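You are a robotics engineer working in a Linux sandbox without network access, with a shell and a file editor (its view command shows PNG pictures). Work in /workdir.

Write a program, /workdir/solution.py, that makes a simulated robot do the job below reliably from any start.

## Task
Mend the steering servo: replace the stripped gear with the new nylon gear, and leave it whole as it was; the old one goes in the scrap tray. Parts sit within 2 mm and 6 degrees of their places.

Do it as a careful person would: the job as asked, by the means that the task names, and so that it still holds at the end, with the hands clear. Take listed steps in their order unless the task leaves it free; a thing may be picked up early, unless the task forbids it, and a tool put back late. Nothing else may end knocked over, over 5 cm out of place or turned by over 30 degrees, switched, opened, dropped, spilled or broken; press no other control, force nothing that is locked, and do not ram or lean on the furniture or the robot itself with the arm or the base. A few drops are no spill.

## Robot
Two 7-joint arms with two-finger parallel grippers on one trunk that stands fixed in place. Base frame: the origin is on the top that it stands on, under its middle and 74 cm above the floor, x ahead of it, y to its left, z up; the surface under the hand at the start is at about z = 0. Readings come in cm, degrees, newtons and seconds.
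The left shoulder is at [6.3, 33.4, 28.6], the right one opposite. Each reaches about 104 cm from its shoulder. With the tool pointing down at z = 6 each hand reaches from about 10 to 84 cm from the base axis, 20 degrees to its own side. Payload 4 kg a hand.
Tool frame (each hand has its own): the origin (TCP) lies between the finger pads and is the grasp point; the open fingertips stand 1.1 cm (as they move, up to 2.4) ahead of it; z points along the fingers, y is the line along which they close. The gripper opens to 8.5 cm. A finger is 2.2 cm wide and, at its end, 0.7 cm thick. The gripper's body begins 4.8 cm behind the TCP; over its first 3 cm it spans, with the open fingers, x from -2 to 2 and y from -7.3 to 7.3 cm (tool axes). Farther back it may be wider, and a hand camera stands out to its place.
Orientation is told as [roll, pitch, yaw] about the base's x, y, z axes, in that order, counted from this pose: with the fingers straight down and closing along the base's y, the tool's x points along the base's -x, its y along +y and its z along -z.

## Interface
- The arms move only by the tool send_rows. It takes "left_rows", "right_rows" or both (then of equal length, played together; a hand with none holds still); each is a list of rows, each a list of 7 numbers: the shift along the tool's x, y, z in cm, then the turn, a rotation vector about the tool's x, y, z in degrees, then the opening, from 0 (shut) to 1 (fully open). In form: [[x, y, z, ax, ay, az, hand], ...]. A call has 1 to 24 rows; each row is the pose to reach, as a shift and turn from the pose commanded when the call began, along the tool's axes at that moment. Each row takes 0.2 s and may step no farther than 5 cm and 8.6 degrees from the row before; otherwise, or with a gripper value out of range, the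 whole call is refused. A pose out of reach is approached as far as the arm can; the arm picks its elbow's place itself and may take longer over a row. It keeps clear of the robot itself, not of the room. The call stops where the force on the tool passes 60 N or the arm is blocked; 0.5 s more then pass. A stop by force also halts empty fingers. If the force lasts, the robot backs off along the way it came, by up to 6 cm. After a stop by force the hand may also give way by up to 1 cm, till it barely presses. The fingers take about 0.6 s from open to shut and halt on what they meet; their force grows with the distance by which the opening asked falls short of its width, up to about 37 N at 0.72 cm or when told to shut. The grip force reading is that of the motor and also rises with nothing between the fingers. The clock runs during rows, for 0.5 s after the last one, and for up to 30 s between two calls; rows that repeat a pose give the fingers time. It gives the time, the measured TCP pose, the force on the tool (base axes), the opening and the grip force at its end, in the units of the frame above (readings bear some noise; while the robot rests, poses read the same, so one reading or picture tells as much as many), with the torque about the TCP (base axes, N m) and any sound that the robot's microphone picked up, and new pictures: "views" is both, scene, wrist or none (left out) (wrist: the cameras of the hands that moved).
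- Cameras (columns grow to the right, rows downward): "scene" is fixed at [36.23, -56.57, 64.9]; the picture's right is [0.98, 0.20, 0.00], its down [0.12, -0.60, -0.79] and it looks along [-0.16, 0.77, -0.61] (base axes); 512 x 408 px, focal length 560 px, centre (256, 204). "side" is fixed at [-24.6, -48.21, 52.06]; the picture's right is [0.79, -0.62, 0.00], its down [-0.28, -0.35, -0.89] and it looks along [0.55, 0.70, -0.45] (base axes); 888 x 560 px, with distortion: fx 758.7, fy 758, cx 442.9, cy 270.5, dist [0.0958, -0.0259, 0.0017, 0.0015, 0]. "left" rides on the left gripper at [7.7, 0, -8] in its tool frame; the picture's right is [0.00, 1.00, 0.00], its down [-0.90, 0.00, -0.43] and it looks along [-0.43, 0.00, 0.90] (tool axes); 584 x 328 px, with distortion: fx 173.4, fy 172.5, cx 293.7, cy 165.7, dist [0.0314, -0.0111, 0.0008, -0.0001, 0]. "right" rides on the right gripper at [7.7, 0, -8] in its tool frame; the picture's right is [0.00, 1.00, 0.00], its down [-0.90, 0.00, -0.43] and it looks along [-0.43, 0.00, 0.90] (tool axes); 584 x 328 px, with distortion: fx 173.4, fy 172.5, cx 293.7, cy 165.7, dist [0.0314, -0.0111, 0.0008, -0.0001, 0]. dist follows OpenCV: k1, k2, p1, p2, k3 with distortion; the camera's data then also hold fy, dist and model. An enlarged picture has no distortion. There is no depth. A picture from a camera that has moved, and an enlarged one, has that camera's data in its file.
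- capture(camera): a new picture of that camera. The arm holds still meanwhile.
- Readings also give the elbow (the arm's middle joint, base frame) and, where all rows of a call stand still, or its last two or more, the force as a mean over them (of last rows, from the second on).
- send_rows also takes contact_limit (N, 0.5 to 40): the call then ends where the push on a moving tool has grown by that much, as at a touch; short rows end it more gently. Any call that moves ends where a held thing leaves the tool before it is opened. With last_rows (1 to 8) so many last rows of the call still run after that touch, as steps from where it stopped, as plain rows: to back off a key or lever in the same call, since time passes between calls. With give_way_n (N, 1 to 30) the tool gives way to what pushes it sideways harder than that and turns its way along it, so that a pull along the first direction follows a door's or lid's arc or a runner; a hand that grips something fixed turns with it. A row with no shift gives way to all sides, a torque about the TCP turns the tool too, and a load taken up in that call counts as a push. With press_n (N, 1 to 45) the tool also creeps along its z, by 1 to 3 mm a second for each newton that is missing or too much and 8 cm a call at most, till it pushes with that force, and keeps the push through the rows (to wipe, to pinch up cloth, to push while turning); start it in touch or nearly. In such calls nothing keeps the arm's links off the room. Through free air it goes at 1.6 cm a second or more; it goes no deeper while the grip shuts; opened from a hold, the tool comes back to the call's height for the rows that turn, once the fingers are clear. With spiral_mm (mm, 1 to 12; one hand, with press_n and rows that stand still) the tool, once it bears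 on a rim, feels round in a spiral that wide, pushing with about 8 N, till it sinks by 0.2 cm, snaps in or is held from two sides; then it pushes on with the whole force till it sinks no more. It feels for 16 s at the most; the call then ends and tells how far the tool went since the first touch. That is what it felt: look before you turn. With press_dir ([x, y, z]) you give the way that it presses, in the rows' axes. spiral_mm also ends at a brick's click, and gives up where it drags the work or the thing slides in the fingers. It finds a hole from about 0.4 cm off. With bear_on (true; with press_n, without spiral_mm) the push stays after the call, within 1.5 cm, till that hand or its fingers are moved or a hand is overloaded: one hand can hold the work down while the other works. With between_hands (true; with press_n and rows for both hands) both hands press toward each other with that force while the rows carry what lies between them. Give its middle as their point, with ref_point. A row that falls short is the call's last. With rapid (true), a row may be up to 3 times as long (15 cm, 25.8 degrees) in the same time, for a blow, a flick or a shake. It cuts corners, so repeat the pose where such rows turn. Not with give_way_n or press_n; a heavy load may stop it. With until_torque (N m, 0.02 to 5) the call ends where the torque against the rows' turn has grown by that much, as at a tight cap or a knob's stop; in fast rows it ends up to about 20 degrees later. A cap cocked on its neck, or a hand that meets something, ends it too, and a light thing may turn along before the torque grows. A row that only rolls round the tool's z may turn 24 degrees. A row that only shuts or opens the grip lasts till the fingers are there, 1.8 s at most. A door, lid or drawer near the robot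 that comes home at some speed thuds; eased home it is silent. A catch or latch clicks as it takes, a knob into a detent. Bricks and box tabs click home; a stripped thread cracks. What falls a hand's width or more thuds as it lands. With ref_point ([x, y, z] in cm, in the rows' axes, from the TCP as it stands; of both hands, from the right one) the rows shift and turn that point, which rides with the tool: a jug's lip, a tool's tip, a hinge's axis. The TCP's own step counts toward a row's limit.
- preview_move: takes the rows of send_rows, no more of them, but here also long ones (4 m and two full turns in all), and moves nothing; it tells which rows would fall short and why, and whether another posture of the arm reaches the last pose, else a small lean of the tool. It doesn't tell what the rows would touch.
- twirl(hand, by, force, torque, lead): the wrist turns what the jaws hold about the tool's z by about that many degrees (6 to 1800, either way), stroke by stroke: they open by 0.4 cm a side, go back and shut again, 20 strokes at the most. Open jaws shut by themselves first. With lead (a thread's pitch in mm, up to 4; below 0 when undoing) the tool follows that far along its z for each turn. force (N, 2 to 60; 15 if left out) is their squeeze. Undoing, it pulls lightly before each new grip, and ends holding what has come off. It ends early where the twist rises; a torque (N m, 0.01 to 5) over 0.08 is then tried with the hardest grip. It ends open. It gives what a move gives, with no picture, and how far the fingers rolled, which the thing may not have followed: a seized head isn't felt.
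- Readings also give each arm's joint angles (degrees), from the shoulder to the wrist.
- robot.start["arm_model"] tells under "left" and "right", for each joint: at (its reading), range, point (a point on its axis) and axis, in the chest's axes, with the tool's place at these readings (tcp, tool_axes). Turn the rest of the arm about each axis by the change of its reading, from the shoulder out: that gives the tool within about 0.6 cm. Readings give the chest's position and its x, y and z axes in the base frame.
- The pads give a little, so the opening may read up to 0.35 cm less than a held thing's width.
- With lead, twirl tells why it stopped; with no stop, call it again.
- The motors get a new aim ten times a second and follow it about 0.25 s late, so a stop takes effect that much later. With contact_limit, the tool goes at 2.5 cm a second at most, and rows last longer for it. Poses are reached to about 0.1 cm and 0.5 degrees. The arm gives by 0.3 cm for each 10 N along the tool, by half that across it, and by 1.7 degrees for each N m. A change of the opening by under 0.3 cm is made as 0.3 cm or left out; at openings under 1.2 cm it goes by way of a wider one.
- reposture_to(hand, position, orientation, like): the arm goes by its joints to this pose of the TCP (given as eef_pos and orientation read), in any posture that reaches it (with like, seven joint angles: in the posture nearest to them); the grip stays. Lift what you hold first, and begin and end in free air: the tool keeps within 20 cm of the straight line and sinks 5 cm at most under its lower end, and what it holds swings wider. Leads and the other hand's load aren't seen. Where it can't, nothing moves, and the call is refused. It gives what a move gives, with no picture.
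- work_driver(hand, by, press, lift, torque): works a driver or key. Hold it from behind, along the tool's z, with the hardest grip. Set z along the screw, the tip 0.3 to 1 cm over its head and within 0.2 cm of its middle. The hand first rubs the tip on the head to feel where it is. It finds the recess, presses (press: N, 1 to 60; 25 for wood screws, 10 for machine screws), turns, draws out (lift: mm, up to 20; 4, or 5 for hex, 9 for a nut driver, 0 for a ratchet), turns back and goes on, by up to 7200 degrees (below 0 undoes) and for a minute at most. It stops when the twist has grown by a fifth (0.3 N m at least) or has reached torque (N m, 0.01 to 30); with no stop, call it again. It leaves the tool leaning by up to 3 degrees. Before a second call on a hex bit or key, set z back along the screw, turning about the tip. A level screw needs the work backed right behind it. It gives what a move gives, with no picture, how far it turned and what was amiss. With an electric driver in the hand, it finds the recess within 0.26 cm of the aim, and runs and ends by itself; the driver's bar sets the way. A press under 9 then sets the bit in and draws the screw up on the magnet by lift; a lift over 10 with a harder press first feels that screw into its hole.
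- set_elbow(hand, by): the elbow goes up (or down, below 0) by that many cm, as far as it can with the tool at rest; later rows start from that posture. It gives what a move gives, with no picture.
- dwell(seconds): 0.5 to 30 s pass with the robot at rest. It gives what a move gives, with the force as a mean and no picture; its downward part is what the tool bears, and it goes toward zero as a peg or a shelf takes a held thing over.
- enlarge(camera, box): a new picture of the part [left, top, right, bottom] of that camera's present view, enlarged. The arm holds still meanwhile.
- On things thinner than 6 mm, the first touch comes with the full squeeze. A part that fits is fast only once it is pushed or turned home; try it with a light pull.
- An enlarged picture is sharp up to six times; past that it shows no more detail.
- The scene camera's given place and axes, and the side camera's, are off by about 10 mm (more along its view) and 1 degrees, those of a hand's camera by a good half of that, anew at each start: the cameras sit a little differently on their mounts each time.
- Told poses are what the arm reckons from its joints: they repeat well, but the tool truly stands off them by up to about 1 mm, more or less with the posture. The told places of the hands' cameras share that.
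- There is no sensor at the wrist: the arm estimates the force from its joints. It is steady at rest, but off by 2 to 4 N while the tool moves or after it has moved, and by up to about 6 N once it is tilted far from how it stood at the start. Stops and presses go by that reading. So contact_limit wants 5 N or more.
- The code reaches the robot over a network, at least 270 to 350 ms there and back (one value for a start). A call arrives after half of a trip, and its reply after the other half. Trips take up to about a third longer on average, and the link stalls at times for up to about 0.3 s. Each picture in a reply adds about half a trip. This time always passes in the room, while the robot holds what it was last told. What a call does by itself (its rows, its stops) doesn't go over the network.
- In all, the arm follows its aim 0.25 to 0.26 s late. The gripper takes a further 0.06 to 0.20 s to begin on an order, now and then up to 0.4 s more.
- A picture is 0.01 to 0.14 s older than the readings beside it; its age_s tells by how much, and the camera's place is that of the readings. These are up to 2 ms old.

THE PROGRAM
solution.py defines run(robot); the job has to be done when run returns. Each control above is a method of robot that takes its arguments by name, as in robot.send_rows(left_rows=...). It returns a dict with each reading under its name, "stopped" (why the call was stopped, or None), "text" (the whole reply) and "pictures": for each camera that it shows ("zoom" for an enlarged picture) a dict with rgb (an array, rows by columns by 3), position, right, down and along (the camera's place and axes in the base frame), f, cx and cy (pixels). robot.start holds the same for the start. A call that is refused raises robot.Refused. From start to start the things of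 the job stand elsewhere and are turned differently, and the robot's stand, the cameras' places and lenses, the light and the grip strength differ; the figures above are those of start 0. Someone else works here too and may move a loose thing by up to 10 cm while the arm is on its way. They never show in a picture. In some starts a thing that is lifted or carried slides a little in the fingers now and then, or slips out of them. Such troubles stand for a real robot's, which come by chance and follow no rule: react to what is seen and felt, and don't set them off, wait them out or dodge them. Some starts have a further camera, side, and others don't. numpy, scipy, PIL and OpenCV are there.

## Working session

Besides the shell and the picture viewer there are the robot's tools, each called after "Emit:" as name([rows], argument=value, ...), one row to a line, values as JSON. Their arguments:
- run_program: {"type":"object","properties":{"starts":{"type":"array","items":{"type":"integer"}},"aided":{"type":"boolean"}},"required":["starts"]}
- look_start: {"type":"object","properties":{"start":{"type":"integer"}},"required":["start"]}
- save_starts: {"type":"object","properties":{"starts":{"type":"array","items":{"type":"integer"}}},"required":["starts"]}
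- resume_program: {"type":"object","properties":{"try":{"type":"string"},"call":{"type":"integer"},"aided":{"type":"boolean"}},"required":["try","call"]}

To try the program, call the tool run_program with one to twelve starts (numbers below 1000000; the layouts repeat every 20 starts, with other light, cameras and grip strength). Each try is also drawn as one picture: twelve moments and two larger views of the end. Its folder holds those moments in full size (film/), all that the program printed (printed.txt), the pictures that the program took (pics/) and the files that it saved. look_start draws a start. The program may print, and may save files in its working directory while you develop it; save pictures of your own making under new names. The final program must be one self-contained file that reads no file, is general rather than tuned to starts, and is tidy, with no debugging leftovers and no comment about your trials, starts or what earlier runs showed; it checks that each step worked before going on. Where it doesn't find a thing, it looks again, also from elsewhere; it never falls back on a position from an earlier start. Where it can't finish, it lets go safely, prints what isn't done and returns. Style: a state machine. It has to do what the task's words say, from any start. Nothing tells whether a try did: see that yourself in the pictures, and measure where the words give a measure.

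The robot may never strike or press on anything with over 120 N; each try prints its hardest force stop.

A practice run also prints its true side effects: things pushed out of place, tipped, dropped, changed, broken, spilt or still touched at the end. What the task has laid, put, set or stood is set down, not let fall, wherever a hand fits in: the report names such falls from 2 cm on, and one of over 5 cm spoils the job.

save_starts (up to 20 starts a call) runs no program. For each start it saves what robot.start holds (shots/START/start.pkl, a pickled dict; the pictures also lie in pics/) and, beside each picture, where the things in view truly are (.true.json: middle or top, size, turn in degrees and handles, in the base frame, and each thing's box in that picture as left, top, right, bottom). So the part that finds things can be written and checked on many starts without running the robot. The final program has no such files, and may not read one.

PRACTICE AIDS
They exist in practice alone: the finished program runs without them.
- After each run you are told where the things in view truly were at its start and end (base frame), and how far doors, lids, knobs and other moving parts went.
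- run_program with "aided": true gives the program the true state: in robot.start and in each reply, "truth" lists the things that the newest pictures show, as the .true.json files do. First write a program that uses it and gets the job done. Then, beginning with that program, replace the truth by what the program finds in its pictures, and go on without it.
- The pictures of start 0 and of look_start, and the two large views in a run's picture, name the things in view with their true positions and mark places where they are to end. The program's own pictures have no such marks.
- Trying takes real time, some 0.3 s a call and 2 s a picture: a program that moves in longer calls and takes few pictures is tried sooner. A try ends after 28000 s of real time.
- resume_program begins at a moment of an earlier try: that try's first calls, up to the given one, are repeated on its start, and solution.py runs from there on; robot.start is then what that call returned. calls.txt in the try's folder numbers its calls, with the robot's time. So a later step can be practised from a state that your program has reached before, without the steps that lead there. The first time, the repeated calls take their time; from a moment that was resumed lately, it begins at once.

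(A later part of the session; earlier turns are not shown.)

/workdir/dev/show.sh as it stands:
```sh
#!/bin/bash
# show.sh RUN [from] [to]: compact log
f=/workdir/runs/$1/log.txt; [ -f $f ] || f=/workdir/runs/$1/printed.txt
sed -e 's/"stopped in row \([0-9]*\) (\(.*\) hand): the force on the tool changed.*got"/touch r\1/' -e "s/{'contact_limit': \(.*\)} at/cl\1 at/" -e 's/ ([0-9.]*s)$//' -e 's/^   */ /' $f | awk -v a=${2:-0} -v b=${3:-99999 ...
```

Emit:
run_program(starts=[142,154,155,131,132,133,134,135,136,137], aided=true)

```text
start 142: the program ran to its end; ended at 439 s after 286 calls; force stops 0; side effects: none; picture: runs/037_start142/film.png
truly, at the start (base frame, cm): steering servo middle [39.9, 14.8, 4.2], turned -132.0 degrees; nylon gear middle [30.4, 4.8, 1.9], turned 139.0 degrees; gear cover middle [40.0, 14.9, 6.5], turned -132.0 degrees; blue servo horn middle [38.7, 13.5, 8.5], turned -132.0 degrees; scrap tray top [23.0, -3.4, 1.5], turned -162.0 degrees; leaflet middle [49.5, -11.4, 13.3], turned -137.0 degrees; scrap tray middle [23.0, -3.4, 2.4], turned -162.0 degrees; repair board middle [36.0, 10.3, 1.4], turned -129.0 degrees; teal club t-shirt middle [69.5, 43.9, 4.3], its own corners (two of the hem, then the upper outer ends) [[77.9, 53.2, 0.9], [69.2, 41.3, 0.2], [69.0, 58.2, 0.3], [79.7, 45.3, 0.1]], the middle of its top edge [58.3, 36.7, 1.1], 13% lying open
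truly, at the end (base frame, cm): steering servo middle [39.9, 14.7, 4.2], turned -132.0 degrees; nylon gear middle [39.8, 14.7, 6.3], turned 168.0 degrees; gear cover middle [40.0, 14.9, 6.5], turned -132.0 degrees; blue servo horn middle [38.7, 13.5, 8.5], turned -132.0 degrees; stripped gear middle [23.0, -3.5, 2.3], turned -80.0 degrees; scrap tray top [23.0, -3.4, 1.5], turned -162.0 degrees; repair board middle [36.0, 10.3, 1.4], turned -129.0 degrees; leaflet middle [49.5, -11.4, 13.3], turned -137.0 degrees; scrap tray middle [23.0, -3.4, 2.4], turned -162.0 degrees
DROP ('gear cover', None)
CARRY: the gear cover left the fingers
The servo is mended.

start 154: the program ran to its end; ended at 642 s after 385 calls; force stops 0; side effects: none; picture: runs/037_start154/film.png
truly, at the start (base frame, cm): steering servo middle [29.3, 2.9, 4.2], turned -129.0 degrees; nylon gear middle [11.8, 3.9, 0.8], turned 175.0 degrees; gear cover middle [29.4, 3.0, 6.5], turned -129.0 degrees; blue servo horn middle [28.2, 1.6, 8.5], turned -129.0 degrees; scrap tray top [24.4, -11.9, 1.5], turned -52.0 degrees; leaflet middle [46.1, -13.6, 13.3], turned -135.0 degrees; scrap tray middle [24.4, -11.9, 2.4], turned -52.0 degrees; teal club t-shirt middle [62.4, 36.8, 4.3], its own corners (two of the hem, then the upper outer ends) [[70.8, 46.1, 0.9], [62.2, 34.3, 0.2], [61.9, 51.2, 0.3], [72.7, 38.2, 0.1]], the middle of its top edge [51.2, 29.7, 1.1], 13% lying open; repair board middle [28.9, 0.7, 1.4], turned -137.0 degrees
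truly, at the end (base frame, cm): steering servo middle [29.3, 2.9, 4.2], turned -129.0 degrees; nylon gear middle [29.3, 2.9, 6.3], turned 111.0 degrees; gear cover middle [29.4, 3.1, 6.5], turned -129.0 degrees; blue servo horn middle [28.3, 1.6, 8.5], turned -129.0 degrees; stripped gear middle [24.0, -12.2, 2.3], turned -97.0 degrees; scrap tray top [23.9, -12.3, 1.5], turned -47.0 degrees; repair board middle [28.9, 0.7, 1.4], turned -137.0 degrees; leaflet middle [46.1, -13.6, 13.3], turned -135.0 degrees; scrap tray middle [23.9, -12.3, 2.4], turned -47.0 degrees
DROP ('stripped gear', 'scrap tray')
CARRY: the stripped gear left the fingers
GRASP: the fingers met something on their way to the stripped gear
GRASP: the fingers met something on their way to the stripped gear
GRASP: the fingers met something on their way to the stripped gear
GRASP: the fingers met something on their way to the stripped gear
GRASP: the fingers met something on their way to the stripped gear
The servo is mended.

start 155: the program ran to its end; ended at 716 s after 381 calls; force stops 0; side effects: none; picture: runs/037_start155/film.png
truly, at the start (base frame, cm): steering servo middle [41.0, 11.2, 4.2], turned -129.0 degrees; nylon gear middle [22.3, 12.2, 0.8], turned -149.0 degrees; gear cover middle [41.1, 11.4, 6.5], turned -129.0 degrees; blue servo horn middle [39.9, 9.9, 8.5], turned -129.0 degrees; scrap tray top [29.8, -5.9, 1.5], turned -153.0 degrees; leaflet middle [51.9, -8.2, 13.3], turned -134.0 degrees; scrap tray middle [29.8, -5.9, 2.4], turned -153.0 degrees; repair board middle [35.4, 7.3, 1.4], turned -132.0 degrees; teal club t-shirt middle [69.5, 43.9, 4.3], its own corners (two of the hem, then the upper outer ends) [[77.9, 53.2, 0.9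], [69.2, 41.3, 0.2], [69.0, 58.2, 0.3], [79.7, 45.3, 0.1]], the middle of its top edge [58.3, 36.7, 1.1], 13% lying open
truly, at the end (base frame, cm): steering servo middle [41.0, 11.2, 4.2], turned -129.0 degrees; brass gear middle [42.0, 12.5, 6.0], turned -129.0 degrees; nylon gear middle [41.0, 11.2, 6.3], turned -69.0 degrees; output gear middle [40.0, 9.8, 7.1], turned -149.0 degrees; gear cover middle [29.1, 10.6, 2.9], turned -118.0 degrees; blue servo horn middle [48.7, 20.4, 1.8], turned -130.0 degrees; stripped gear middle [28.9, -6.2, 2.4], turned -132.0 degrees; scrap tray top [29.8, -5.9, 1.5], turned -153.0 degrees
DROP ('gear cover', None)
CARRY: the gear cover left the fingers
ALIGN: the output gear slid in the fingers
CARRY: something slipped out of the right hand
APPROACH: the right hand did not get where it was sent
APPROACH: the right hand did not get where it was sent
PLAN: there is no way to move the gear cover
Not done: the gear cover is not in the servo; the servo horn is not in the servo

start 131: the program ran to its end; ended at 540 s after 337 calls; force stops 0; side effects: none; picture: runs/037_start131/film.png
truly, at the start (base frame, cm): steering servo middle [35.3, 10.5, 4.2], turned -126.0 degrees; nylon gear middle [44.6, 8.3, 1.9], turned -176.0 degrees; gear cover middle [35.4, 10.7, 6.5], turned -126.0 degrees; blue servo horn middle [34.3, 9.1, 8.5], turned -126.0 degrees; scrap tray top [27.2, -5.1, 1.5], turned 39.0 degrees; leaflet middle [49.6, -11.3, 13.3], turned -136.0 degrees; scrap tray middle [27.2, -5.1, 2.4], turned 39.0 degrees; repair board middle [33.9, 9.1, 1.4], turned -128.0 degrees; teal club t-shirt middle [69.5, 43.9, 4.3], its own corners (two of the hem, then the upper outer ends)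 [[77.9, 53.2, 0.9], [69.2, 41.3, 0.2], [69.0, 58.2, 0.3], [79.7, 45.3, 0.1]], the middle of its top edge [58.3, 36.7, 1.1], 13% lying open
truly, at the end (base frame, cm): steering servo middle [35.3, 10.6, 4.2], turned -126.0 degrees; nylon gear middle [35.2, 10.6, 6.3], turned 143.0 degrees; gear cover middle [35.4, 10.7, 6.5], turned -126.0 degrees; blue servo horn middle [34.3, 9.2, 8.5], turned -127.0 degrees; stripped gear middle [27.3, -5.1, 2.3], turned -60.0 degrees; scrap tray top [27.2, -5.0, 1.5], turned 39.0 degrees; repair board middle [33.9, 9.1, 1.4], turned -128.0 degrees; scrap tray middle [27.2, -5.0, 2.4], turned 39.0 degrees; leaflet middle [49.6, -11.3, 13.3], turned -136.0 degrees
DROP ('output gear', 'peg')
CARRY: the output gear left the fingers
The servo is mended.

start 132: the program ran to its end; ended at 457 s after 294 calls; force stops 0; side effects: none; picture: runs/037_start132/film.png
truly, at the start (base frame, cm): steering servo middle [34.3, 14.0, 4.2], turned -136.0 degrees; nylon gear middle [21.4, 7.0, 1.9], turned 140.0 degrees; gear cover middle [34.4, 14.1, 6.5], turned -136.0 degrees; blue servo horn middle [33.1, 12.8, 8.5], turned -136.0 degrees; scrap tray top [28.0, -3.4, 1.5], turned 89.0 degrees; leaflet middle [51.6, -9.1, 13.3], turned -138.0 degrees; scrap tray middle [28.0, -3.4, 2.4], turned 89.0 degrees; teal club t-shirt middle [69.5, 43.9, 4.3], its own corners (two of the hem, then the upper outer ends) [[77.9, 53.2, 0.9], [69.2, 41.3, 0.2], [69.0, 58.2, 0.3], [79.7, 45.3, 0.1]], the middle of its top edge [58.3, 36.7, 1.1], 13% lying open; repair board middle [32.8, 9.1, 1.4], turned -124.0 degrees
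truly, at the end (base frame, cm): steering servo middle [34.3, 14.0, 4.2], turned -135.0 degrees; nylon gear middle [34.3, 14.0, 6.3], turned -166.0 degrees; gear cover middle [34.5, 14.1, 6.5], turned -135.0 degrees; blue servo horn middle [33.2, 12.8, 8.5], turned -135.0 degrees; stripped gear middle [28.0, -3.4, 2.3], turned 180.0 degrees; scrap tray top [28.0, -3.3, 1.5], turned 89.0 degrees; repair board middle [32.8, 9.2, 1.4], turned -124.0 degrees; scrap tray middle [28.0, -3.3, 2.4], turned 89.0 degrees; leaflet middle [51.6, -9.1, 13.3], turned -138.0 degrees
DROP ('output gear', 'servo')
CARRY: the output gear left the fingers
The servo is mended.

start 133: the program ran to its end; ended at 498 s after 333 calls; force stops 0; side effects: none; picture: runs/037_start133/film.png
truly, at the start (base frame, cm): steering servo middle [26.7, 8.4, 4.2], turned -85.0 degrees; nylon gear middle [15.6, -5.9, 0.8], turned -14.0 degrees; gear cover middle [26.6, 8.6, 6.5], turned -85.0 degrees; blue servo horn middle [26.8, 6.8, 8.5], turned -85.0 degrees; scrap tray top [17.1, -15.9, 1.2], turned -117.0 degrees; leaflet middle [51.8, -2.0, 13.3], turned -89.0 degrees; repair board middle [25.7, -1.9, 1.4], turned -80.0 degrees; teal club t-shirt middle [28.1, 50.2, 4.3], its own corners (two of the hem, then the upper outer ends) [[27.5, 62.7, 0.9], [29.7, 48.2, 0.2], [17.6, 59.9, 0.3], [34.4, 58.4, 0.1]], the middle of its top edge [25.3, 37.2, 1.1], 13% lying open; scrap tray middle [17.0, -16.0, 2.1], turned -117.0 degrees
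truly, at the end (base frame, cm): steering servo middle [26.7, 8.5, 4.2], turned -85.0 degrees; nylon gear middle [26.7, 8.5, 6.3], turned 64.0 degrees; gear cover middle [26.7, 8.7, 6.5], turned -85.0 degrees; blue servo horn middle [26.8, 6.8, 8.5], turned -171.0 degrees; stripped gear middle [13.3, -17.3, 1.6], turned 145.0 degrees; scrap tray top [15.6, -17.5, 1.1], turned -103.0 degrees; repair board middle [25.8, -1.9, 1.4], turned -80.0 degrees; leaflet middle [51.8, -2.0, 13.3], turned -89.0 degrees; scrap tray middle [15.5, -17.5, 2.0], turned -103.0 degrees; teal club t-shirt middle [28.1, 50.2, 4.3], its own corners (two of the hem, then the upper outer ends) [[27.5, 62.7, 0.9], [29.7, 48.2, 0.2], [17.6, 59.9, 0.3], [34.4, 58.4, 0.1]], the middle of its top edge [25.3, 37.2, 1.1], 13% lying open
RELEASE: the stripped gear is not where it was
DROP ('servo horn', 'servo')
CARRY: the servo horn left the fingers
The servo is mended.

start 134: the program ran to its end; ended at 448 s after 307 calls; force stops 0; side effects: none; picture: runs/037_start134/film.png
truly, at the start (base frame, cm): steering servo middle [29.3, 2.9, 4.2], turned -129.0 degrees; nylon gear middle [11.8, 3.9, 0.8], turned 175.0 degrees; gear cover middle [29.4, 3.0, 6.5], turned -129.0 degrees; blue servo horn middle [28.2, 1.6, 8.5], turned -129.0 degrees; scrap tray top [24.4, -11.9, 1.5], turned -52.0 degrees; leaflet middle [46.1, -13.6, 13.3], turned -135.0 degrees; scrap tray middle [24.4, -11.9, 2.4], turned -52.0 degrees; repair board middle [28.9, 0.7, 1.4], turned -137.0 degrees; teal club t-shirt middle [62.4, 36.8, 4.3], its own corners (two of the hem, then the upper outer ends) [[70.8, 46.1, 0.9], [62.2, 34.3, 0.2], [61.9, 51.2, 0.3], [72.7, 38.2, 0.1]], the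 middle of its top edge [51.2, 29.7, 1.1], 13% lying open
truly, at the end (base frame, cm): steering servo middle [29.3, 2.9, 4.2], turned -129.0 degrees; nylon gear middle [29.3, 2.9, 6.3], turned 111.0 degrees; gear cover middle [29.4, 3.1, 6.5], turned -129.0 degrees; blue servo horn middle [28.2, 1.6, 8.5], turned -39.0 degrees; stripped gear middle [24.5, -11.9, 2.3], turned -140.0 degrees; scrap tray top [24.4, -11.9, 1.5], turned -52.0 degrees; repair board middle [28.9, 0.8, 1.4], turned -137.0 degrees; leaflet middle [46.1, -13.6, 13.3], turned -135.0 degrees; scrap tray middle [24.4, -11.9, 2.4], turned -52.0 degrees
DROP ('servo horn', 'servo')
CARRY: the servo horn left the fingers
The servo is mended.

start 135: the program ran to its end; ended at 517 s after 321 calls; force stops 0; side effects: none; picture: runs/037_start135/film.png
truly, at the start (base frame, cm): steering servo middle [41.0, 11.2, 4.2], turned -129.0 degrees; nylon gear middle [22.3, 12.2, 0.8], turned -149.0 degrees; gear cover middle [41.1, 11.4, 6.5], turned -129.0 degrees; blue servo horn middle [39.9, 9.9, 8.5], turned -129.0 degrees; scrap tray top [29.8, -5.9, 1.5], turned -153.0 degrees; leaflet middle [51.9, -8.2, 13.3], turned -134.0 degrees; scrap tray middle [29.8, -5.9, 2.4], turned -153.0 degrees; repair board middle [35.4, 7.3, 1.4], turned -132.0 degrees; teal club t-shirt middle [69.5, 43.9, 4.3], its own corners (two of the hem, then the upper outer ends) [[77.9, 53.2, 0.9], [69.2, 41.3, 0.2], [69.0, 58.2, 0.3], [79.7, 45.3, 0.1]], the middle of its top edge [58.3, 36.7, 1.1], 13% lying open
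truly, at the end (base frame, cm): steering servo middle [41.1, 11.2, 4.2], turned -128.0 degrees; nylon gear middle [41.0, 11.2, 6.3], turned 112.0 degrees; gear cover middle [41.2, 11.3, 6.5], turned -128.0 degrees; blue servo horn middle [40.0, 9.8, 8.5], turned 97.0 degrees; stripped gear middle [29.9, -5.9, 2.3], turned -60.0 degrees; scrap tray top [29.8, -5.9, 1.5], turned -153.0 degrees; repair board middle [35.4, 7.3, 1.4], turned -132.0 degrees; leaflet middle [51.9, -8.2, 13.3], turned -134.0 degrees; scrap tray middle [29.8, -5.9, 2.4], turned -153.0 degrees
DROP ('gear cover', 'servo')
CARRY: the gear cover left the fingers
APPROACH: the servo horn is not where it was
The servo is mended.

start 136: the program ran to its end; ended at 460 s after 305 calls; force stops 0; side effects: none; picture: runs/037_start136/film.png
truly, at the start (base frame, cm): steering servo middle [38.2, 16.9, 4.2], turned -167.0 degrees; nylon gear middle [22.5, 14.4, 0.9], turned -16.0 degrees; gear cover middle [38.4, 16.9, 6.5], turned -167.0 degrees; blue servo horn middle [36.5, 16.5, 8.5], turned -167.0 degrees; scrap tray top [32.5, 3.1, 1.5], turned -80.0 degrees; leaflet middle [49.2, -10.6, 13.3], turned -138.0 degrees; scrap tray middle [32.5, 3.1, 2.4], turned -80.0 degrees; teal club t-shirt middle [69.5, 43.9, 4.3], its own corners (two of the hem, then the upper outer ends) [[77.9, 53.2, 0.9], [69.2, 41.3, 0.2], [69.0, 58.2, 0.3], [79.7, 45.3, 0.1]], the middle of its top edge [58.3, 36.7, 1.1], 13% lying open; repair board middle [33.2, 11.7, 1.4], turned -125.0 degrees
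truly, at the end (base frame, cm): steering servo middle [38.2, 16.8, 4.2], turned -167.0 degrees; nylon gear middle [38.2, 16.8, 6.3], turned 13.0 degrees; gear cover middle [38.4, 16.9, 6.5], turned -167.0 degrees; blue servo horn middle [36.6, 16.5, 8.5], turned -167.0 degrees; stripped gear middle [32.6, 3.1, 2.3], turned -161.0 degrees; scrap tray top [32.5, 3.1, 1.5], turned -80.0 degrees; repair board middle [33.3, 11.7, 1.4], turned -125.0 degrees; scrap tray middle [32.5, 3.1, 2.4], turned -80.0 degrees; leaflet middle [49.2, -10.6, 13.3], turned -138.0 degrees
DROP ('gear cover', 'servo')
CARRY: the gear cover left the fingers
The servo is mended.

start 137: the program ran to its end; ended at 675 s after 396 calls; force stops 0; side effects: none; picture: runs/037_start137/film.png
truly, at the start (base frame, cm): steering servo middle [33.5, 8.5, 4.2], turned -87.0 degrees; nylon gear middle [19.5, -17.7, 1.9], turned -100.0 degrees; gear cover middle [33.5, 8.7, 6.5], turned -87.0 degrees; blue servo horn middle [33.6, 6.8, 8.5], turned -87.0 degrees; scrap tray top [17.6, -9.4, 1.3], turned 178.0 degrees; leaflet middle [53.0, -1.1, 13.3], turned -91.0 degrees; repair board middle [29.1, 1.4, 1.4], turned -95.0 degrees; scrap tray middle [17.4, -9.3, 2.2], turned 178.0 degrees; teal club t-shirt middle [28.1, 50.2, 4.3], its own corners (two of the hem, then the upper outer ends) [[27.5, 62.7, 0.9], [29.7, 48.2, 0.2], [17.6, 59.9, 0.3], [34.4, 58.4, 0.1]], the middle of its top edge [25.3, 37.2, 1.1], 13% lying open
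truly, at the end (base frame, cm): steering servo middle [33.4, 8.4, 4.2], turned -87.0 degrees; nylon gear middle [33.4, 8.4, 6.3], turned -27.0 degrees; gear cover middle [33.4, 8.6, 6.5], turned -87.0 degrees; blue servo horn middle [33.5, 6.7, 8.5], turned -87.0 degrees; stripped gear middle [12.4, -8.2, 1.4], turned -53.0 degrees; scrap tray top [15.3, -9.1, 1.0], turned 175.0 degrees; repair board middle [29.1, 1.5, 1.4], turned -95.0 degrees; leaflet middle [53.0, -1.1, 13.3], turned -91.0 degrees; scrap tray middle [15.1, -9.1, 1.9], turned 175.0 degrees; teal club t-shirt middle [28.1, 50.2, 4.3], its own corners (two of the hem, then the upper outer ends) [[27.5, 62.7, 0.9], [29.7, 48.2, 0.2], [17.6, 59.9, 0.3], [34.4, 58.4, 0.1]], the middle of its top edge [25.3, 37.2, 1.1], 13% lying open
DROP ('gear cover', None)
CARRY: the gear cover left the fingers
RELEASE: the stripped gear is not where it was
The servo is mended.
```

```bash
cd /workdir && grep -n "DROP" -A75 runs/037_start154/log.txt | grep -v TRUE | cut -c1-200 | sed 's/"stopped in row \([0-9]*\).*/r\1/' ; grep TRUE runs/037_start154/log.txt | sed 's/.*stripped gear/stripped/' | cut -c1-100
```

```text
113:DROP ('stripped gear', 'scrap tray')
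114- 215.8 CARRY right stripped gear -> scrap tray
115-CARRY: the stripped gear left the fingers
116- 215.8 RECOVER right stripped gear -> scrap tray
118- 217.4 SEARCH right stripped gear -> scrap tray
119-      L042 n=132 share 0.49 [ 22.99 -11.86   6.22] yaw -180.0 tilt 72.2 (1.8s)
120-      L043 n=62 share 0.66 [27.68 -7.03  2.55] yaw 24.0 tilt 139.6 (2.2s)
121-      leaflet [13.07  0.03]
122- 241.4 PLAN right stripped gear -> scrap tray
123-      grasp [27.47 -7.46  3.99] yaw -89.1 tilt 9.7 berth [ 24.81 -11.61   3.57] yaw -53.5 tilt 138.0 goal [ 24.52 -11.85   4.96] yaw -140.0 tilt 2.6 lift 0.0 (2.6s)
124- 241.4 APPROACH right stripped gear -> scrap tray
125-      L044 n=1 share 0.71 [27.71 -7.04  2.48] yaw 23.0 tilt 139.7 (1.3s)
126-      L045 n=1 share 0.69 [27.7  -7.02  2.52] yaw 23.6 tilt 139.8 (1.2s)
127- 256.8 GRASP right stripped gear -> scrap tray
128-      send {'contact_limit': 6.0} at [27.45 -7.36  6.27] err [-0.    0.05  2.29] F [1.8 0.6 1.2] w 3.44 [r4
129-      send {'contact_limit': 10.0} at [27.53 -7.3   6.16] err [0.08 0.11 2.18] F [1.3 1.2 4.5] w 3.48 [r4
130-GRASP: the fingers met something on their way to the stripped gear
131- 263.3 RECOVER right stripped gear -> scrap tray
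133-      send  at [27.55 -7.31  6.18] err [0.1  0.1  0.02] F [1.3 0.8 4.8] w 3.44 
134- 269.2 SEARCH right stripped gear -> scrap tray
135-      L046 n=62 share 0.67 [27.69 -7.05  2.51] yaw 14.0 tilt 139.6 (2.6s)
136-      leaflet [13.07  0.03]
137- 273.0 PLAN right stripped gear -> scrap tray
138-      grasp [27.09 -7.32  4.17] yaw -101.4 tilt 18.9 berth [ 24.81 -11.61   3.57] yaw -78.4 tilt 138.0 goal [ 24.62 -11.77   5.22] yaw -140.0 tilt 5.6 lift 0.0 (2.9s)
139- 273.0 APPROACH right stripped gear -> scrap tray
140-      L047 n=1 share 0.69 [27.72 -7.03  2.51] yaw 13.1 tilt 139.6 (1.2s)
141-      L048 n=1 share 0.73 [27.71 -7.02  2.53] yaw 3.3 tilt 139.8 (0.8s)
142- 287.8 GRASP right stripped gear -> scrap tray
143-      send {'contact_limit': 6.0} at [27.1  -7.21  6.57] err [-0.01  0.06  2.42] F [1.2 1.3 1.8] w 3.44 [r3
144-      send {'contact_limit': 10.0} at [27.01 -6.81  5.98] err [-0.1   0.46  1.83] F [2.  2.8 1.6] w 3.48 [r5
145-GRASP: the fingers met something on their way to the stripped gear
146- 294.2 RECOVER right stripped gear -> scrap tray
148- 300.2 SEARCH right stripped gear -> scrap tray
149-      L049 n=62 share 0.63 [27.7  -7.04  2.5 ] yaw 23.7 tilt 139.6 (2.5s)
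150-      leaflet [13.07  0.03]
151- 304.0 PLAN right stripped gear -> scrap tray
152-      grasp [27.44 -6.92  4.16] yaw -90.5 tilt 17.0 berth [ 24.81 -11.61   3.57] yaw -53.5 tilt 138.0 goal [ 24.92 -11.51   5.12] yaw -140.0 tilt 16.6 lift 0.0 (3.0s)
153- 304.0 APPROACH right stripped gear -> scrap tray
154-      L050 n=1 share 0.69 [27.72 -7.03  2.52] yaw 33.4 tilt 139.6 (1.2s)
155-      L051 n=1 share 0.74 [27.7  -7.07  2.49] yaw 23.2 tilt 140.0 (0.5s)
156- 318.5 GRASP right stripped gear -> scrap tray
157-      send {'contact_limit': 6.0} at [27.44 -6.89  5.96] err [ 0.02 -0.    1.79] F [-0.1  1.6  2.8] w 3.44 [r5
158-GRASP: the fingers met something on their way to the stripped gear
159- 323.0 RECOVER right stripped gear -> scrap tray
161- 328.0 SEARCH right stripped gear -> scrap tray
162-      L052 n=62 share 0.63 [27.68 -7.03  2.53] yaw 3.5 tilt 139.5 (2.5s)
163-      leaflet [13.07  0.03]
164- 331.6 PLAN right stripped gear -> scrap tray
165-      grasp [27.46 -7.45  3.99] yaw 90.6 tilt 9.7 berth [ 23.99 -12.3    3.57] yaw 106.4 tilt 138.0 goal [ 24.28 -12.05   4.96] yaw -140.0 tilt 2.5 lift 0.0 (2.8s)
166- 331.6 APPROACH right stripped gear -> scrap tray
167-      L053 n=1 share 0.60 [27.7  -7.07  2.55] yaw -6.8 tilt 139.7 (1.4s)
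168-      L054 n=1 share 0.55 [27.75 -7.06  2.56] yaw 1.3 tilt 139.8 (2.0s)
169- 350.3 GRASP right stripped gear -> scrap tray
170-      send {'contact_limit': 6.0} at [27.52 -7.56  6.27] err [ 0.01 -0.    2.28] F [0.  0.8 1.6] w 3.44 [r3
171-      send {'contact_limit': 10.0} at [27.59 -7.    5.65] err [0.08 0.56 1.66] F [1.5 1.6 2.6] w 3.44 [r6
172-GRASP: the fingers met something on their way to the stripped gear
173- 358.0 RECOVER right stripped gear -> scrap tray
175- 363.1 SEARCH right stripped gear -> scrap tray
176-      L055 n=62 share 0.54 [27.69 -7.05  2.52] yaw 23.7 tilt 139.7 (2.7s)
177-      leaflet [13.07  0.03]
178- 366.8 PLAN right stripped gear -> scrap tray
179-      grasp [27.   -7.54  4.35] yaw -103.8 tilt 23.3 berth [ 24.81 -11.61   3.57] yaw -68.5 tilt 138.0 goal [ 24.49 -11.87   5.44] yaw -140.0 tilt 19.7 lift 0.0 (2.5s)
180- 366.8 APPROACH right stripped gear -> scrap tray
181-      L056 n=1 share 0.66 [27.69 -7.04  2.48] yaw 23.4 tilt 139.9 (1.2s)
182-      L057 n=1 share 0.73 [27.71 -7.05  2.52] yaw 24.4 tilt 140.2 (0.5s)
183- 384.8 GRASP right stripped gear -> scrap tray
184-      send {'contact_limit': 6.0} at [27.02 -7.3   6.26] err [0.03 0.13 1.92] F [0.  1.5 2.8] w 3.44 [r5
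185-      send {'contact_limit': 10.0} at [26.94 -7.02  5.77] err [-0.05  0.41  1.43] F [ 1.4  2.5 -0.5] w 3.44 [r5
186-GRASP: the fingers met something on their way to the stripped gear
187- 391.1 RECOVER right stripped gear -> scrap tray
stripped [27.9, -7.6, 1.9] 131.0 140; leaflet [46.1, -13.6, 13.3] -135.0 0;
stripped [27.9, -7.6, 1.9] 131.0 140; leaflet [46.1, -13.6, 13.3] -135.0 0;
stripped [27.9, -7.6, 1.9] 131.0 140; leaflet [46.1, -13.6, 13.3] -135.0 0;
stripped [27.9, -7.6, 1.9] 131.0 140; leaflet [46.1, -13.6, 13.3] -135.0 0;
stripped [27.9, -7.6, 1.9] 131.0 140; leaflet [46.1, -13.6, 13.3] -135.0 0;
stripped [27.9, -7.6, 1.9] 131.0 140; leaflet [46.1, -13.6, 13.3] -135.0 0;
```

```bash
cd /workdir && dev/show.sh 037_start155 380 800 | cut -c1-210 | tail -90
```

```text
 523.0 APPROACH right gear cover -> None
 send  at [29.74 -7.24 14.11] err [0.05 0.03 0.11] F [-0.9  0.2 -1.5] w 4.6 ['the right upper arm leant on something, up to 30 N']
 L101 n=1 share 0.55 [30.54 -5.39  5.32] yaw 28.5 tilt 79.7
 532.9 PLAN right gear cover -> servo
 unreachable [29.16 -7.45  6.45] yaw -139.4 tilt 34.5
 grasp [29.28 -7.38  6.56] yaw 41.9 tilt 29.4 berth [31.48  4.75  1.1 ] yaw -180.0 tilt 0.0 goal [30.58  4.75  3.63] yaw -180.0 tilt 57.9 lift 0.0
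 532.9 APPROACH right gear cover -> None
 send  at [29.76 -7.52 14.14] err [ 0.48 -0.14  0.14] F [-1.6  1.6  0.6] w 4.6 ['the right upper arm leant on something, up to 63 N', 'hardest press of base, trunk or arm so far: 62 N', 'stopped in row 16 (righ
APPROACH: the right hand did not get where it was sent
 546.3 RECOVER right gear cover -> None
 TRUE steering servo [41.0, 11.2, 4.2] -129.0 0; brass gear [42.0, 12.5, 6.0] -129.0 0; nylon gear [41.0, 11.2, 6.3] -69.0 0; output gear [40.0, 9.8, 7.1] -149.0 0; gear cover [29.1, 10.6, 2.9] -118.0 90; blue 
 546.3 PLAN right gear cover -> servo
 unreachable [29.05 -7.49  6.34] yaw 39.2 tilt 40.1
 grasp [30.03 -6.72  6.76] yaw -132.8 tilt 22.1 berth [32.68  4.75  5.11] yaw 0.0 tilt 90.0 goal [31.09  4.75  6.41] yaw 180.0 tilt 4.1 lift 0.0
 546.3 APPROACH right gear cover -> None
 send  at [30.04 -6.69 14.05] err [0.01 0.03 0.05] F [-0.9 -0.7  1.4] w 4.6 ['the right upper arm leant on something, up to 7 N', 'hardest press of base, trunk or arm so far: 62 N']
 L102 n=1 share 0.51 [28.35 -5.13  6.59] yaw 169.9 tilt 127.5
 555.0 PLAN right gear cover -> servo
 grasp [29.85 -5.06  6.93] yaw -179.4 tilt 15.1 berth [30.27  4.75  5.11] yaw -180.0 tilt 90.0 goal [31.25  4.75  6.3 ] yaw 180.0 tilt 23.8 lift 0.0
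 555.0 APPROACH right gear cover -> None
 send  at [29.85 -5.04 14.04] err [0.   0.02 0.04] F [-2.   0.1 -0.3] w 4.6 ['hardest press of base, trunk or arm so far: 62 N']
 L103 n=1 share 0.59 [31.15 -7.07  5.05] yaw 23.6 tilt 52.8
 565.4 PLAN right gear cover -> servo
 grasp [29.11 -7.45  6.82] yaw 21.5 tilt 29.2 berth [41.13 11.34  5.18] yaw -128.9 tilt 0.0 goal [40.77 10.9   7.93] yaw -128.9 tilt 24.3 lift 0.0
 565.4 APPROACH right gear cover -> servo
 send  at [29.16 -7.45 14.03] err [ 0.05 -0.    0.03] F [-1.6  0.9  0. ] w 4.6 ['hardest press of base, trunk or arm so far: 62 N']
 L104 n=1 share 0.23 [30.73 -6.24  4.85] yaw 26.6 tilt 52.6
 L105 n=1088 share 0.56 [27.77 -8.36  7.34] yaw -44.4 tilt 130.2
 578.8 PLAN right gear cover -> servo
 grasp [26.5  -8.26  7.61] yaw -9.2 tilt 17.8 berth [32.68  4.75  5.11] yaw 0.0 tilt 90.0 goal [31.93  4.75  6.17] yaw -0.0 tilt 35.3 lift 0.0
 578.8 APPROACH right gear cover -> None
 send  at [26.49 -8.24 14.08] err [-0.01  0.02  0.08] F [-0.4  1.2  0.2] w 4.6 ['hardest press of base, trunk or arm so far: 62 N']
 L106 n=1 share 0.57 [28.31 -8.14  7.23] yaw 121.7 tilt 125.9
 597.1 PLAN right gear cover -> servo
 unreachable [26.87 -7.75  7.54] yaw -21.6 tilt 23.8
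 unreachable [26.6  -7.62  7.43] yaw -24.1 tilt 33.6
 grasp [27.16 -7.87  7.58] yaw -19.2 tilt 19.5 berth [32.68  4.75  5.11] yaw -180.0 tilt 90.0 goal [31.99  4.75  6.13] yaw 0.0 tilt 38.4 lift 0.0
 597.1 APPROACH right gear cover -> None
 send  at [27.19 -7.84 14.  ] err [0.03 0.03 0.  ] F [-1.4 -1.2 -1.4] w 4.6 ['hardest press of base, trunk or arm so far: 62 N']
 L107 n=1 share 0.51 [29.27 -6.84  7.34] yaw 171.7 tilt 128.8
 606.0 PLAN right gear cover -> servo
 grasp [27.64 -6.77  7.62] yaw -3.5 tilt 21.1 berth [32.68  4.75  5.11] yaw -180.0 tilt 90.0 goal [31.58  4.75  6.35] yaw -0.0 tilt 17.8 lift 0.0
 606.0 APPROACH right gear cover -> None
 send  at [27.55 -6.78 14.  ] err [-0.09 -0.01  0.  ] F [-1.2  0.1 -0.6] w 4.6 ['hardest press of base, trunk or arm so far: 62 N']
 L108 n=1 share 0.11 [29.73 -6.33  7.37] yaw 166.9 tilt 128.4
 L109 n=1088 share 0.49 [32.64 -4.95  3.74] yaw -63.1 tilt 158.7
 gear cover in scrap tray: [ 2.68 -0.43  2.95] yaw -88.5 tilt 158.8 
 616.5 PLAN right gear cover -> servo
 grasp [31.96 -3.72  4.25] yaw 127.2 tilt 58.6 berth [32.4   3.97  5.11] yaw 140.0 tilt 90.0 goal [32.64  3.77  6.44] yaw 140.0 tilt 34.2 lift 0.0
 616.5 APPROACH right gear cover -> None
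 send  at [31.92 -3.72 14.02] err [-0.04  0.    0.02] F [-1.5 -0.1 -0.1] w 4.6 ['hardest press of base, trunk or arm so far: 62 N']
 L110 n=60 share 0.86 [29.86 -5.9   0.96] yaw 26.8 tilt 2.5
 L111 n=1 share 0.85 [29.85 -5.86  1.  ] yaw 26.3 tilt 0.5
 L112 n=1 share 0.32 [31.53 -5.91  1.88] yaw -64.1 tilt 5.3
 L113 n=1088 share 0.63 [30.5  -3.86  2.81] yaw 23.5 tilt 27.1
 638.4 PLAN right gear cover -> servo
 grasp [31.61 -4.03  5.58] yaw 22.4 tilt 18.7 berth [41.13 11.34  5.18] yaw -128.9 tilt 0.0 goal [41.27 11.52  7.96] yaw -128.9 tilt 10.2 lift 0.0
 638.4 APPROACH right gear cover -> servo
 send  at [31.32 -3.76 14.21] err [-0.29  0.27  0.21] F [-0.6  0.8 -0.6] w 4.6 ['the right upper arm leant on something, up to 45 N', 'hardest press of base, trunk or arm so far: 62 N', 'stopped in row 20 (righ
APPROACH: the right hand did not get where it was sent
 663.8 RECOVER right gear cover -> servo
 TRUE steering servo [41.0, 11.2, 4.2] -129.0 0; brass gear [42.0, 12.5, 6.0] -129.0 0; nylon gear [41.0, 11.2, 6.3] -69.0 0; output gear [40.0, 9.8, 7.1] -149.0 0; gear cover [29.1, 10.6, 2.9] -118.0 90; blue 
 663.8 PLAN right gear cover -> servo
 grasp [31.32 -4.16  5.69] yaw 20.8 tilt 12.5 berth [41.13 11.34  5.18] yaw -128.9 tilt 0.0 goal [41.48 11.78  7.93] yaw -128.9 tilt 24.2 lift 0.0
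 663.8 APPROACH right gear cover -> servo
 send  at [31.26 -4.16 13.98] err [-0.06  0.   -0.02] F [ 0.9  0.2 -0.4] w 4.6 ['hardest press of base, trunk or arm so far: 62 N']
 L114 n=1 share 0.18 [29.01 -5.03  2.97] yaw -160.2 tilt 25.3
 L115 n=1088 share 0.61 [31.28 -5.62  8.75] yaw -154.3 tilt 119.3
 666.7 PLAN right gear cover -> servo
 grasp [29.57 -6.09  9.23] yaw -162.3 tilt 21.6 berth [32.68  4.75  5.11] yaw 180.0 tilt 90.0 goal [31.37  4.75  6.4 ] yaw 180.0 tilt 8.4 lift 0.0
 666.7 APPROACH right gear cover -> None
 send  at [29.56 -6.07 13.98] err [-0.01  0.02 -0.02] F [0.  1.5 0.6] w 4.6 ['hardest press of base, trunk or arm so far: 62 N']
 L116 n=1 share 0.67 [31.4  -6.04  8.23] yaw 16.6 tilt 89.6
 689.8 PLAN right gear cover -> servo
 grasp [33.73 -4.74  8.93] yaw -157.5 tilt 42.9 berth [31.48  4.75  1.1 ] yaw 0.0 tilt 0.0 goal [30.78  4.75  3.77] yaw 180.0 tilt 47.6 lift 0.0
 689.8 APPROACH right gear cover -> None
 send  at [33.72 -4.76 14.01] err [-0.01 -0.02  0.01] F [-0.9 -0.2  2.9] w 4.6 ['hardest press of base, trunk or arm so far: 62 N']
 L117 n=1 share 0.20 [30.71 -5.78  8.22] yaw 16.5 tilt 89.1
 L118 n=1088 share 0.63 [28.36 -6.59  2.13] yaw -167.9 tilt 31.3
 700.2 PLAN right gear cover -> servo
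 700.2 SWAP right gear cover -> servo
 send  at [33.76 -4.71 20.  ] err [0.03 0.04 0.  ] F [-0.5  0.4 -0.5] w 4.6 ['hardest press of base, trunk or arm so far: 62 N']
 send  at [12.73 -9.28 45.  ] err [0.02 0.07 0.  ] F [-0.7  0.7 -0.6] w 4.6 ['hardest press of base, trunk or arm so far: 62 N']
 435.4 PLAN left gear cover -> servo
PLAN: there is no way to move the gear cover
 435.4 ABANDON left gear cover -> servo
 TRUE steering servo [41.0, 11.2, 4.2] -129.0 0; brass gear [42.0, 12.5, 6.0] -129.0 0; nylon gear [41.0, 11.2, 6.3] -69.0 0; output gear [40.0, 9.8, 7.1] -149.0 0; gear cover [29.1, 10.6, 2.9] -118.0 90; blue 
 435.4 WITHDRAW left gear cover -> servo
 435.4 REPORT left gear cover -> servo
Not done: the gear cover is not in the servo; the servo horn is not in the servo
```

```bash
cd /workdir && grep -c "leant" runs/0[23]*/log.txt | grep -v ":0"; grep -h "leant" runs/0[23]*/log.txt | cut -c1-200 | head -20; grep -n "fingers met" -B9 runs/024_start122/log.txt | head -24 | cut -c1-200; dev/show.sh 037_start155 400 525 | cut -c1-200
```

```text
runs/035_start143/log.txt:1
runs/037_start155/log.txt:4
      send  at [ 19.95 -14.71  14.42] err [0.37 0.04 0.42] F [-2.3 -2.   2. ] w 4.62 ['the right upper arm leant on something, up to 71 N', 'hardest press of base, trunk or arm so far: 71 N', 'stopped
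      send  at [29.74 -7.24 14.11] err [0.05 0.03 0.11] F [-0.9  0.2 -1.5] w 4.6 ['the right upper arm leant on something, up to 30 N']
      send  at [29.76 -7.52 14.14] err [ 0.48 -0.14  0.14] F [-1.6  1.6  0.6] w 4.6 ['the right upper arm leant on something, up to 63 N', 'hardest press of base, trunk or arm so far: 62 N', 'stopped 
      send  at [30.04 -6.69 14.05] err [0.01 0.03 0.05] F [-0.9 -0.7  1.4] w 4.6 ['the right upper arm leant on something, up to 7 N', 'hardest press of base, trunk or arm so far: 62 N']
      send  at [31.32 -3.76 14.21] err [-0.29  0.27  0.21] F [-0.6  0.8 -0.6] w 4.6 ['the right upper arm leant on something, up to 45 N', 'hardest press of base, trunk or arm so far: 62 N', 'stopped 
132-      L048 n=1 share 0.87 [39.73 14.74  5.49] yaw 1.4 tilt 0.1 (0.2s)
133-         nylon gear in servo: [-0.03  0.    4.4 ] yaw 134.0 tilt 0.0 
134- 316.6 PLAN right output gear -> servo
135-      grasp [18.74 12.59  1.71] yaw -23.1 tilt 63.3 berth [38.56 13.47  5.5 ] yaw 131.1 tilt 0.0 goal [37.39 12.28  8.63] yaw -134.6 tilt 51.3 lift 0.0 (0.7s)
136- 316.6 APPROACH right output gear -> servo
137-      L049 n=1 share 0.78 [22.11 11.24  1.67] yaw -118.0 tilt 115.2 (0.2s)
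138-      L050 n=1 share 0.82 [22.14 11.21  1.68] yaw -118.0 tilt 115.3 (0.2s)
139- 329.6 GRASP right output gear -> servo
140-      send {'contact_limit': 6.0} at [18.85 12.59  4.06] err [-0.02  0.02  2.21] F [-0.5  1.1  2.5] w 3.44 ["stopped in row 4 (right hand): the force on the tool changed by as much as was asked; t
141:GRASP: the fingers met something on their way to the output gear
142- 333.5 RECOVER right output gear -> servo
143-      TRUE steering servo [39.7, 14.7, 4.2] -133.0 0; brass gear [40.8, 15.9, 6.0] -133.0 0; nylon gear [39.7, 14.7, 6.3] 138.0 0; output gear [20.7, 11.7, 1.0] -100.0 115; gear cover [48.8, 20.4,
144- 340.0 PLAN right output gear -> servo
145-      grasp [18.89 12.59  1.86] yaw -23.1 tilt 63.6 berth [38.56 13.47  5.5 ] yaw 131.1 tilt 0.0 goal [37.4  12.27  8.61] yaw -134.0 tilt 51.6 lift 0.0 (0.7s)
146- 340.0 APPROACH right output gear -> servo
147-      L051 n=1 share 0.78 [22.1  11.23  1.64] yaw -118.1 tilt 115.2 (0.2s)
148-      L052 n=1 share 0.78 [22.12 11.18  1.68] yaw -118.0 tilt 115.2 (0.2s)
149- 345.2 GRASP right output gear -> servo
150-      send {'contact_limit': 6.0} at [18.87 12.57  4.05] err [0.   0.   2.18] F [0.2 1.8 1. ] w 3.44 ["stopped in row 4 (right hand): the force on the tool changed by as much as was asked; the com
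151:GRASP: the fingers met something on their way to the output gear
152- 349.2 RECOVER right output gear -> servo
153-      TRUE steering servo [39.7, 14.7, 4.2] -133.0 0; brass gear [40.8, 15.9, 6.0] -133.0 0; nylon gear [39.7, 14.7, 6.3] 138.0 0; output gear [20.7, 11.7, 1.0] -100.0 115; gear cover [48.8, 20.4,
154- 355.7 PLAN right output gear -> servo
155-      grasp [18.87 12.57  1.86] yaw -23.1 tilt 63.6 berth [38.56 13.47  5.5 ] yaw 131.1 tilt 0.0 goal [37.4  12.27  8.61] yaw -134.0 tilt 51.6 lift 0.0 (0.6s)
 424.2 PLAN left gear cover -> servo
 424.2 SWAP left gear cover -> servo
 441.5 PLAN right gear cover -> servo
 grasp [30.17 -3.4   5.75] yaw -153.8 tilt 42.0 berth [30.27  4.75  5.11] yaw -180.0 tilt 90.0 goal [30.63  4.75  5.85] yaw 180.0 tilt 39.8 lift 0.0
 441.5 APPROACH right gear cover -> None
 L094 n=1 share 0.57 [32.04 -3.27  3.87] yaw -160.1 tilt 40.5
 463.8 PLAN right gear cover -> servo
 grasp [30.75 -3.67  6.34] yaw -160.3 tilt 21.0 berth [41.13 11.34  5.18] yaw -128.9 tilt 0.0 goal [41.4  11.68  7.92] yaw -128.9 tilt 19.5 lift 0.0
 463.8 APPROACH right gear cover -> servo
 L095 n=1 share 0.45 [31.04 -4.23  4.16] yaw -156.1 tilt 46.3
 472.0 PLAN right gear cover -> servo
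 grasp [29.69 -5.12  6.38] yaw -154.9 tilt 21.6 berth [41.13 11.34  5.18] yaw -128.9 tilt 0.0 goal [41.5  11.79  7.93] yaw -128.9 tilt 25.0 lift 0.0
 472.0 APPROACH right gear cover -> servo
 L096 n=1 share 0.43 [30.3  -4.1   4.57] yaw -157.8 tilt 46.5
 480.5 PLAN right gear cover -> servo
 grasp [29.05 -5.17  6.73] yaw -155.4 tilt 23.3 berth [41.13 11.34  5.18] yaw -128.9 tilt 0.0 goal [41.49 11.78  7.93] yaw -128.9 tilt 24.6 lift 0.0
 480.5 APPROACH right gear cover -> servo
 L097 n=1 share 0.49 [30.77 -4.63  4.34] yaw 21.5 tilt 52.5
 489.1 PLAN right gear cover -> servo
 unreachable [29.31 -5.75  6.52] yaw 23.8 tilt 29.5
 unreachable [29.31 -5.75  6.52] yaw -156.2 tilt 29.5
 unreachable [29.09 -5.81  6.28] yaw 22.5 tilt 42.9
 unreachable [29.09 -5.81  6.28] yaw -157.5 tilt 42.9
 unreachable [28.88 -5.87  6.04] yaw 21.1 tilt 56.5
 unreachable [28.88 -5.87  6.04] yaw -158.9 tilt 56.5
 grasp [29.25 -5.77  6.48] yaw -155.0 tilt 16.9 berth [31.48  4.75  1.1 ] yaw 100.0 tilt 0.0 goal [31.39  5.22  3.87] yaw -80.0 tilt 37.9 lift 0.0
 489.1 APPROACH right gear cover -> None
 L098 n=1 share 0.45 [30.98 -4.68  4.34] yaw 20.7 tilt 50.3
 L099 n=1 share 0.58 [31.08 -4.77  5.15] yaw 31.9 tilt 72.4
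 510.0 PLAN right gear cover -> servo
 unreachable [29.88 -6.95  6.41] yaw -142.2 tilt 52.9
 unreachable [29.88 -6.95  6.41] yaw 37.8 tilt 52.9
 unreachable [29.7  -6.99  6.15] yaw -145.8 tilt 65.3
 grasp [30.05 -6.87  6.59] yaw -135.8 tilt 30.9 berth [31.48  4.75  1.1 ] yaw 120.0 tilt 0.0 goal [31.11  5.38  3.75] yaw -60.0 tilt 49.7 lift 0.3
 510.0 APPROACH right gear cover -> None
 L100 n=1 share 0.62 [30.78 -5.05  5.22] yaw 33.4 tilt 78.3
 523.0 PLAN right gear cover -> servo
 grasp [29.69 -7.27  6.45] yaw -133.9 tilt 35.6 berth [31.48  4.75  1.1 ] yaw 120.0 tilt 0.0 goal [31.11  5.37  3.75] yaw -60.0 tilt 49.3 lift 0.3
 523.0 APPROACH right gear cover -> None
 send  at [29.74 -7.24 14.11] err [0.05 0.03 0.11] F [-0.9  0.2 -1.5] w 4.6 ['the right upper arm leant on something, up to 30 N']
 L101 n=1 share 0.55 [30.54 -5.39  5.32] yaw 28.5 tilt 79.7
 435.4 PLAN left gear cover -> servo
PLAN: there is no way to move the gear cover
 435.4 ABANDON left gear cover -> servo
 TRUE steering servo [41.0, 11.2, 4.2] -129.0 0; brass gear [42.0, 12.5, 6.0] -129.0 0; nylon gear [41.0, 11.2, 6.3] -69.0 0; output gear [40.0, 9.8, 7.1] -149.0 0; gear cover [29.1, 10.6, 2.9] -118.0
 435.4 WITHDRAW left gear cover -> servo
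 435.4 REPORT left gear cover -> servo
Not done: the gear cover is not in the servo; the servo horn is not in the servo
```

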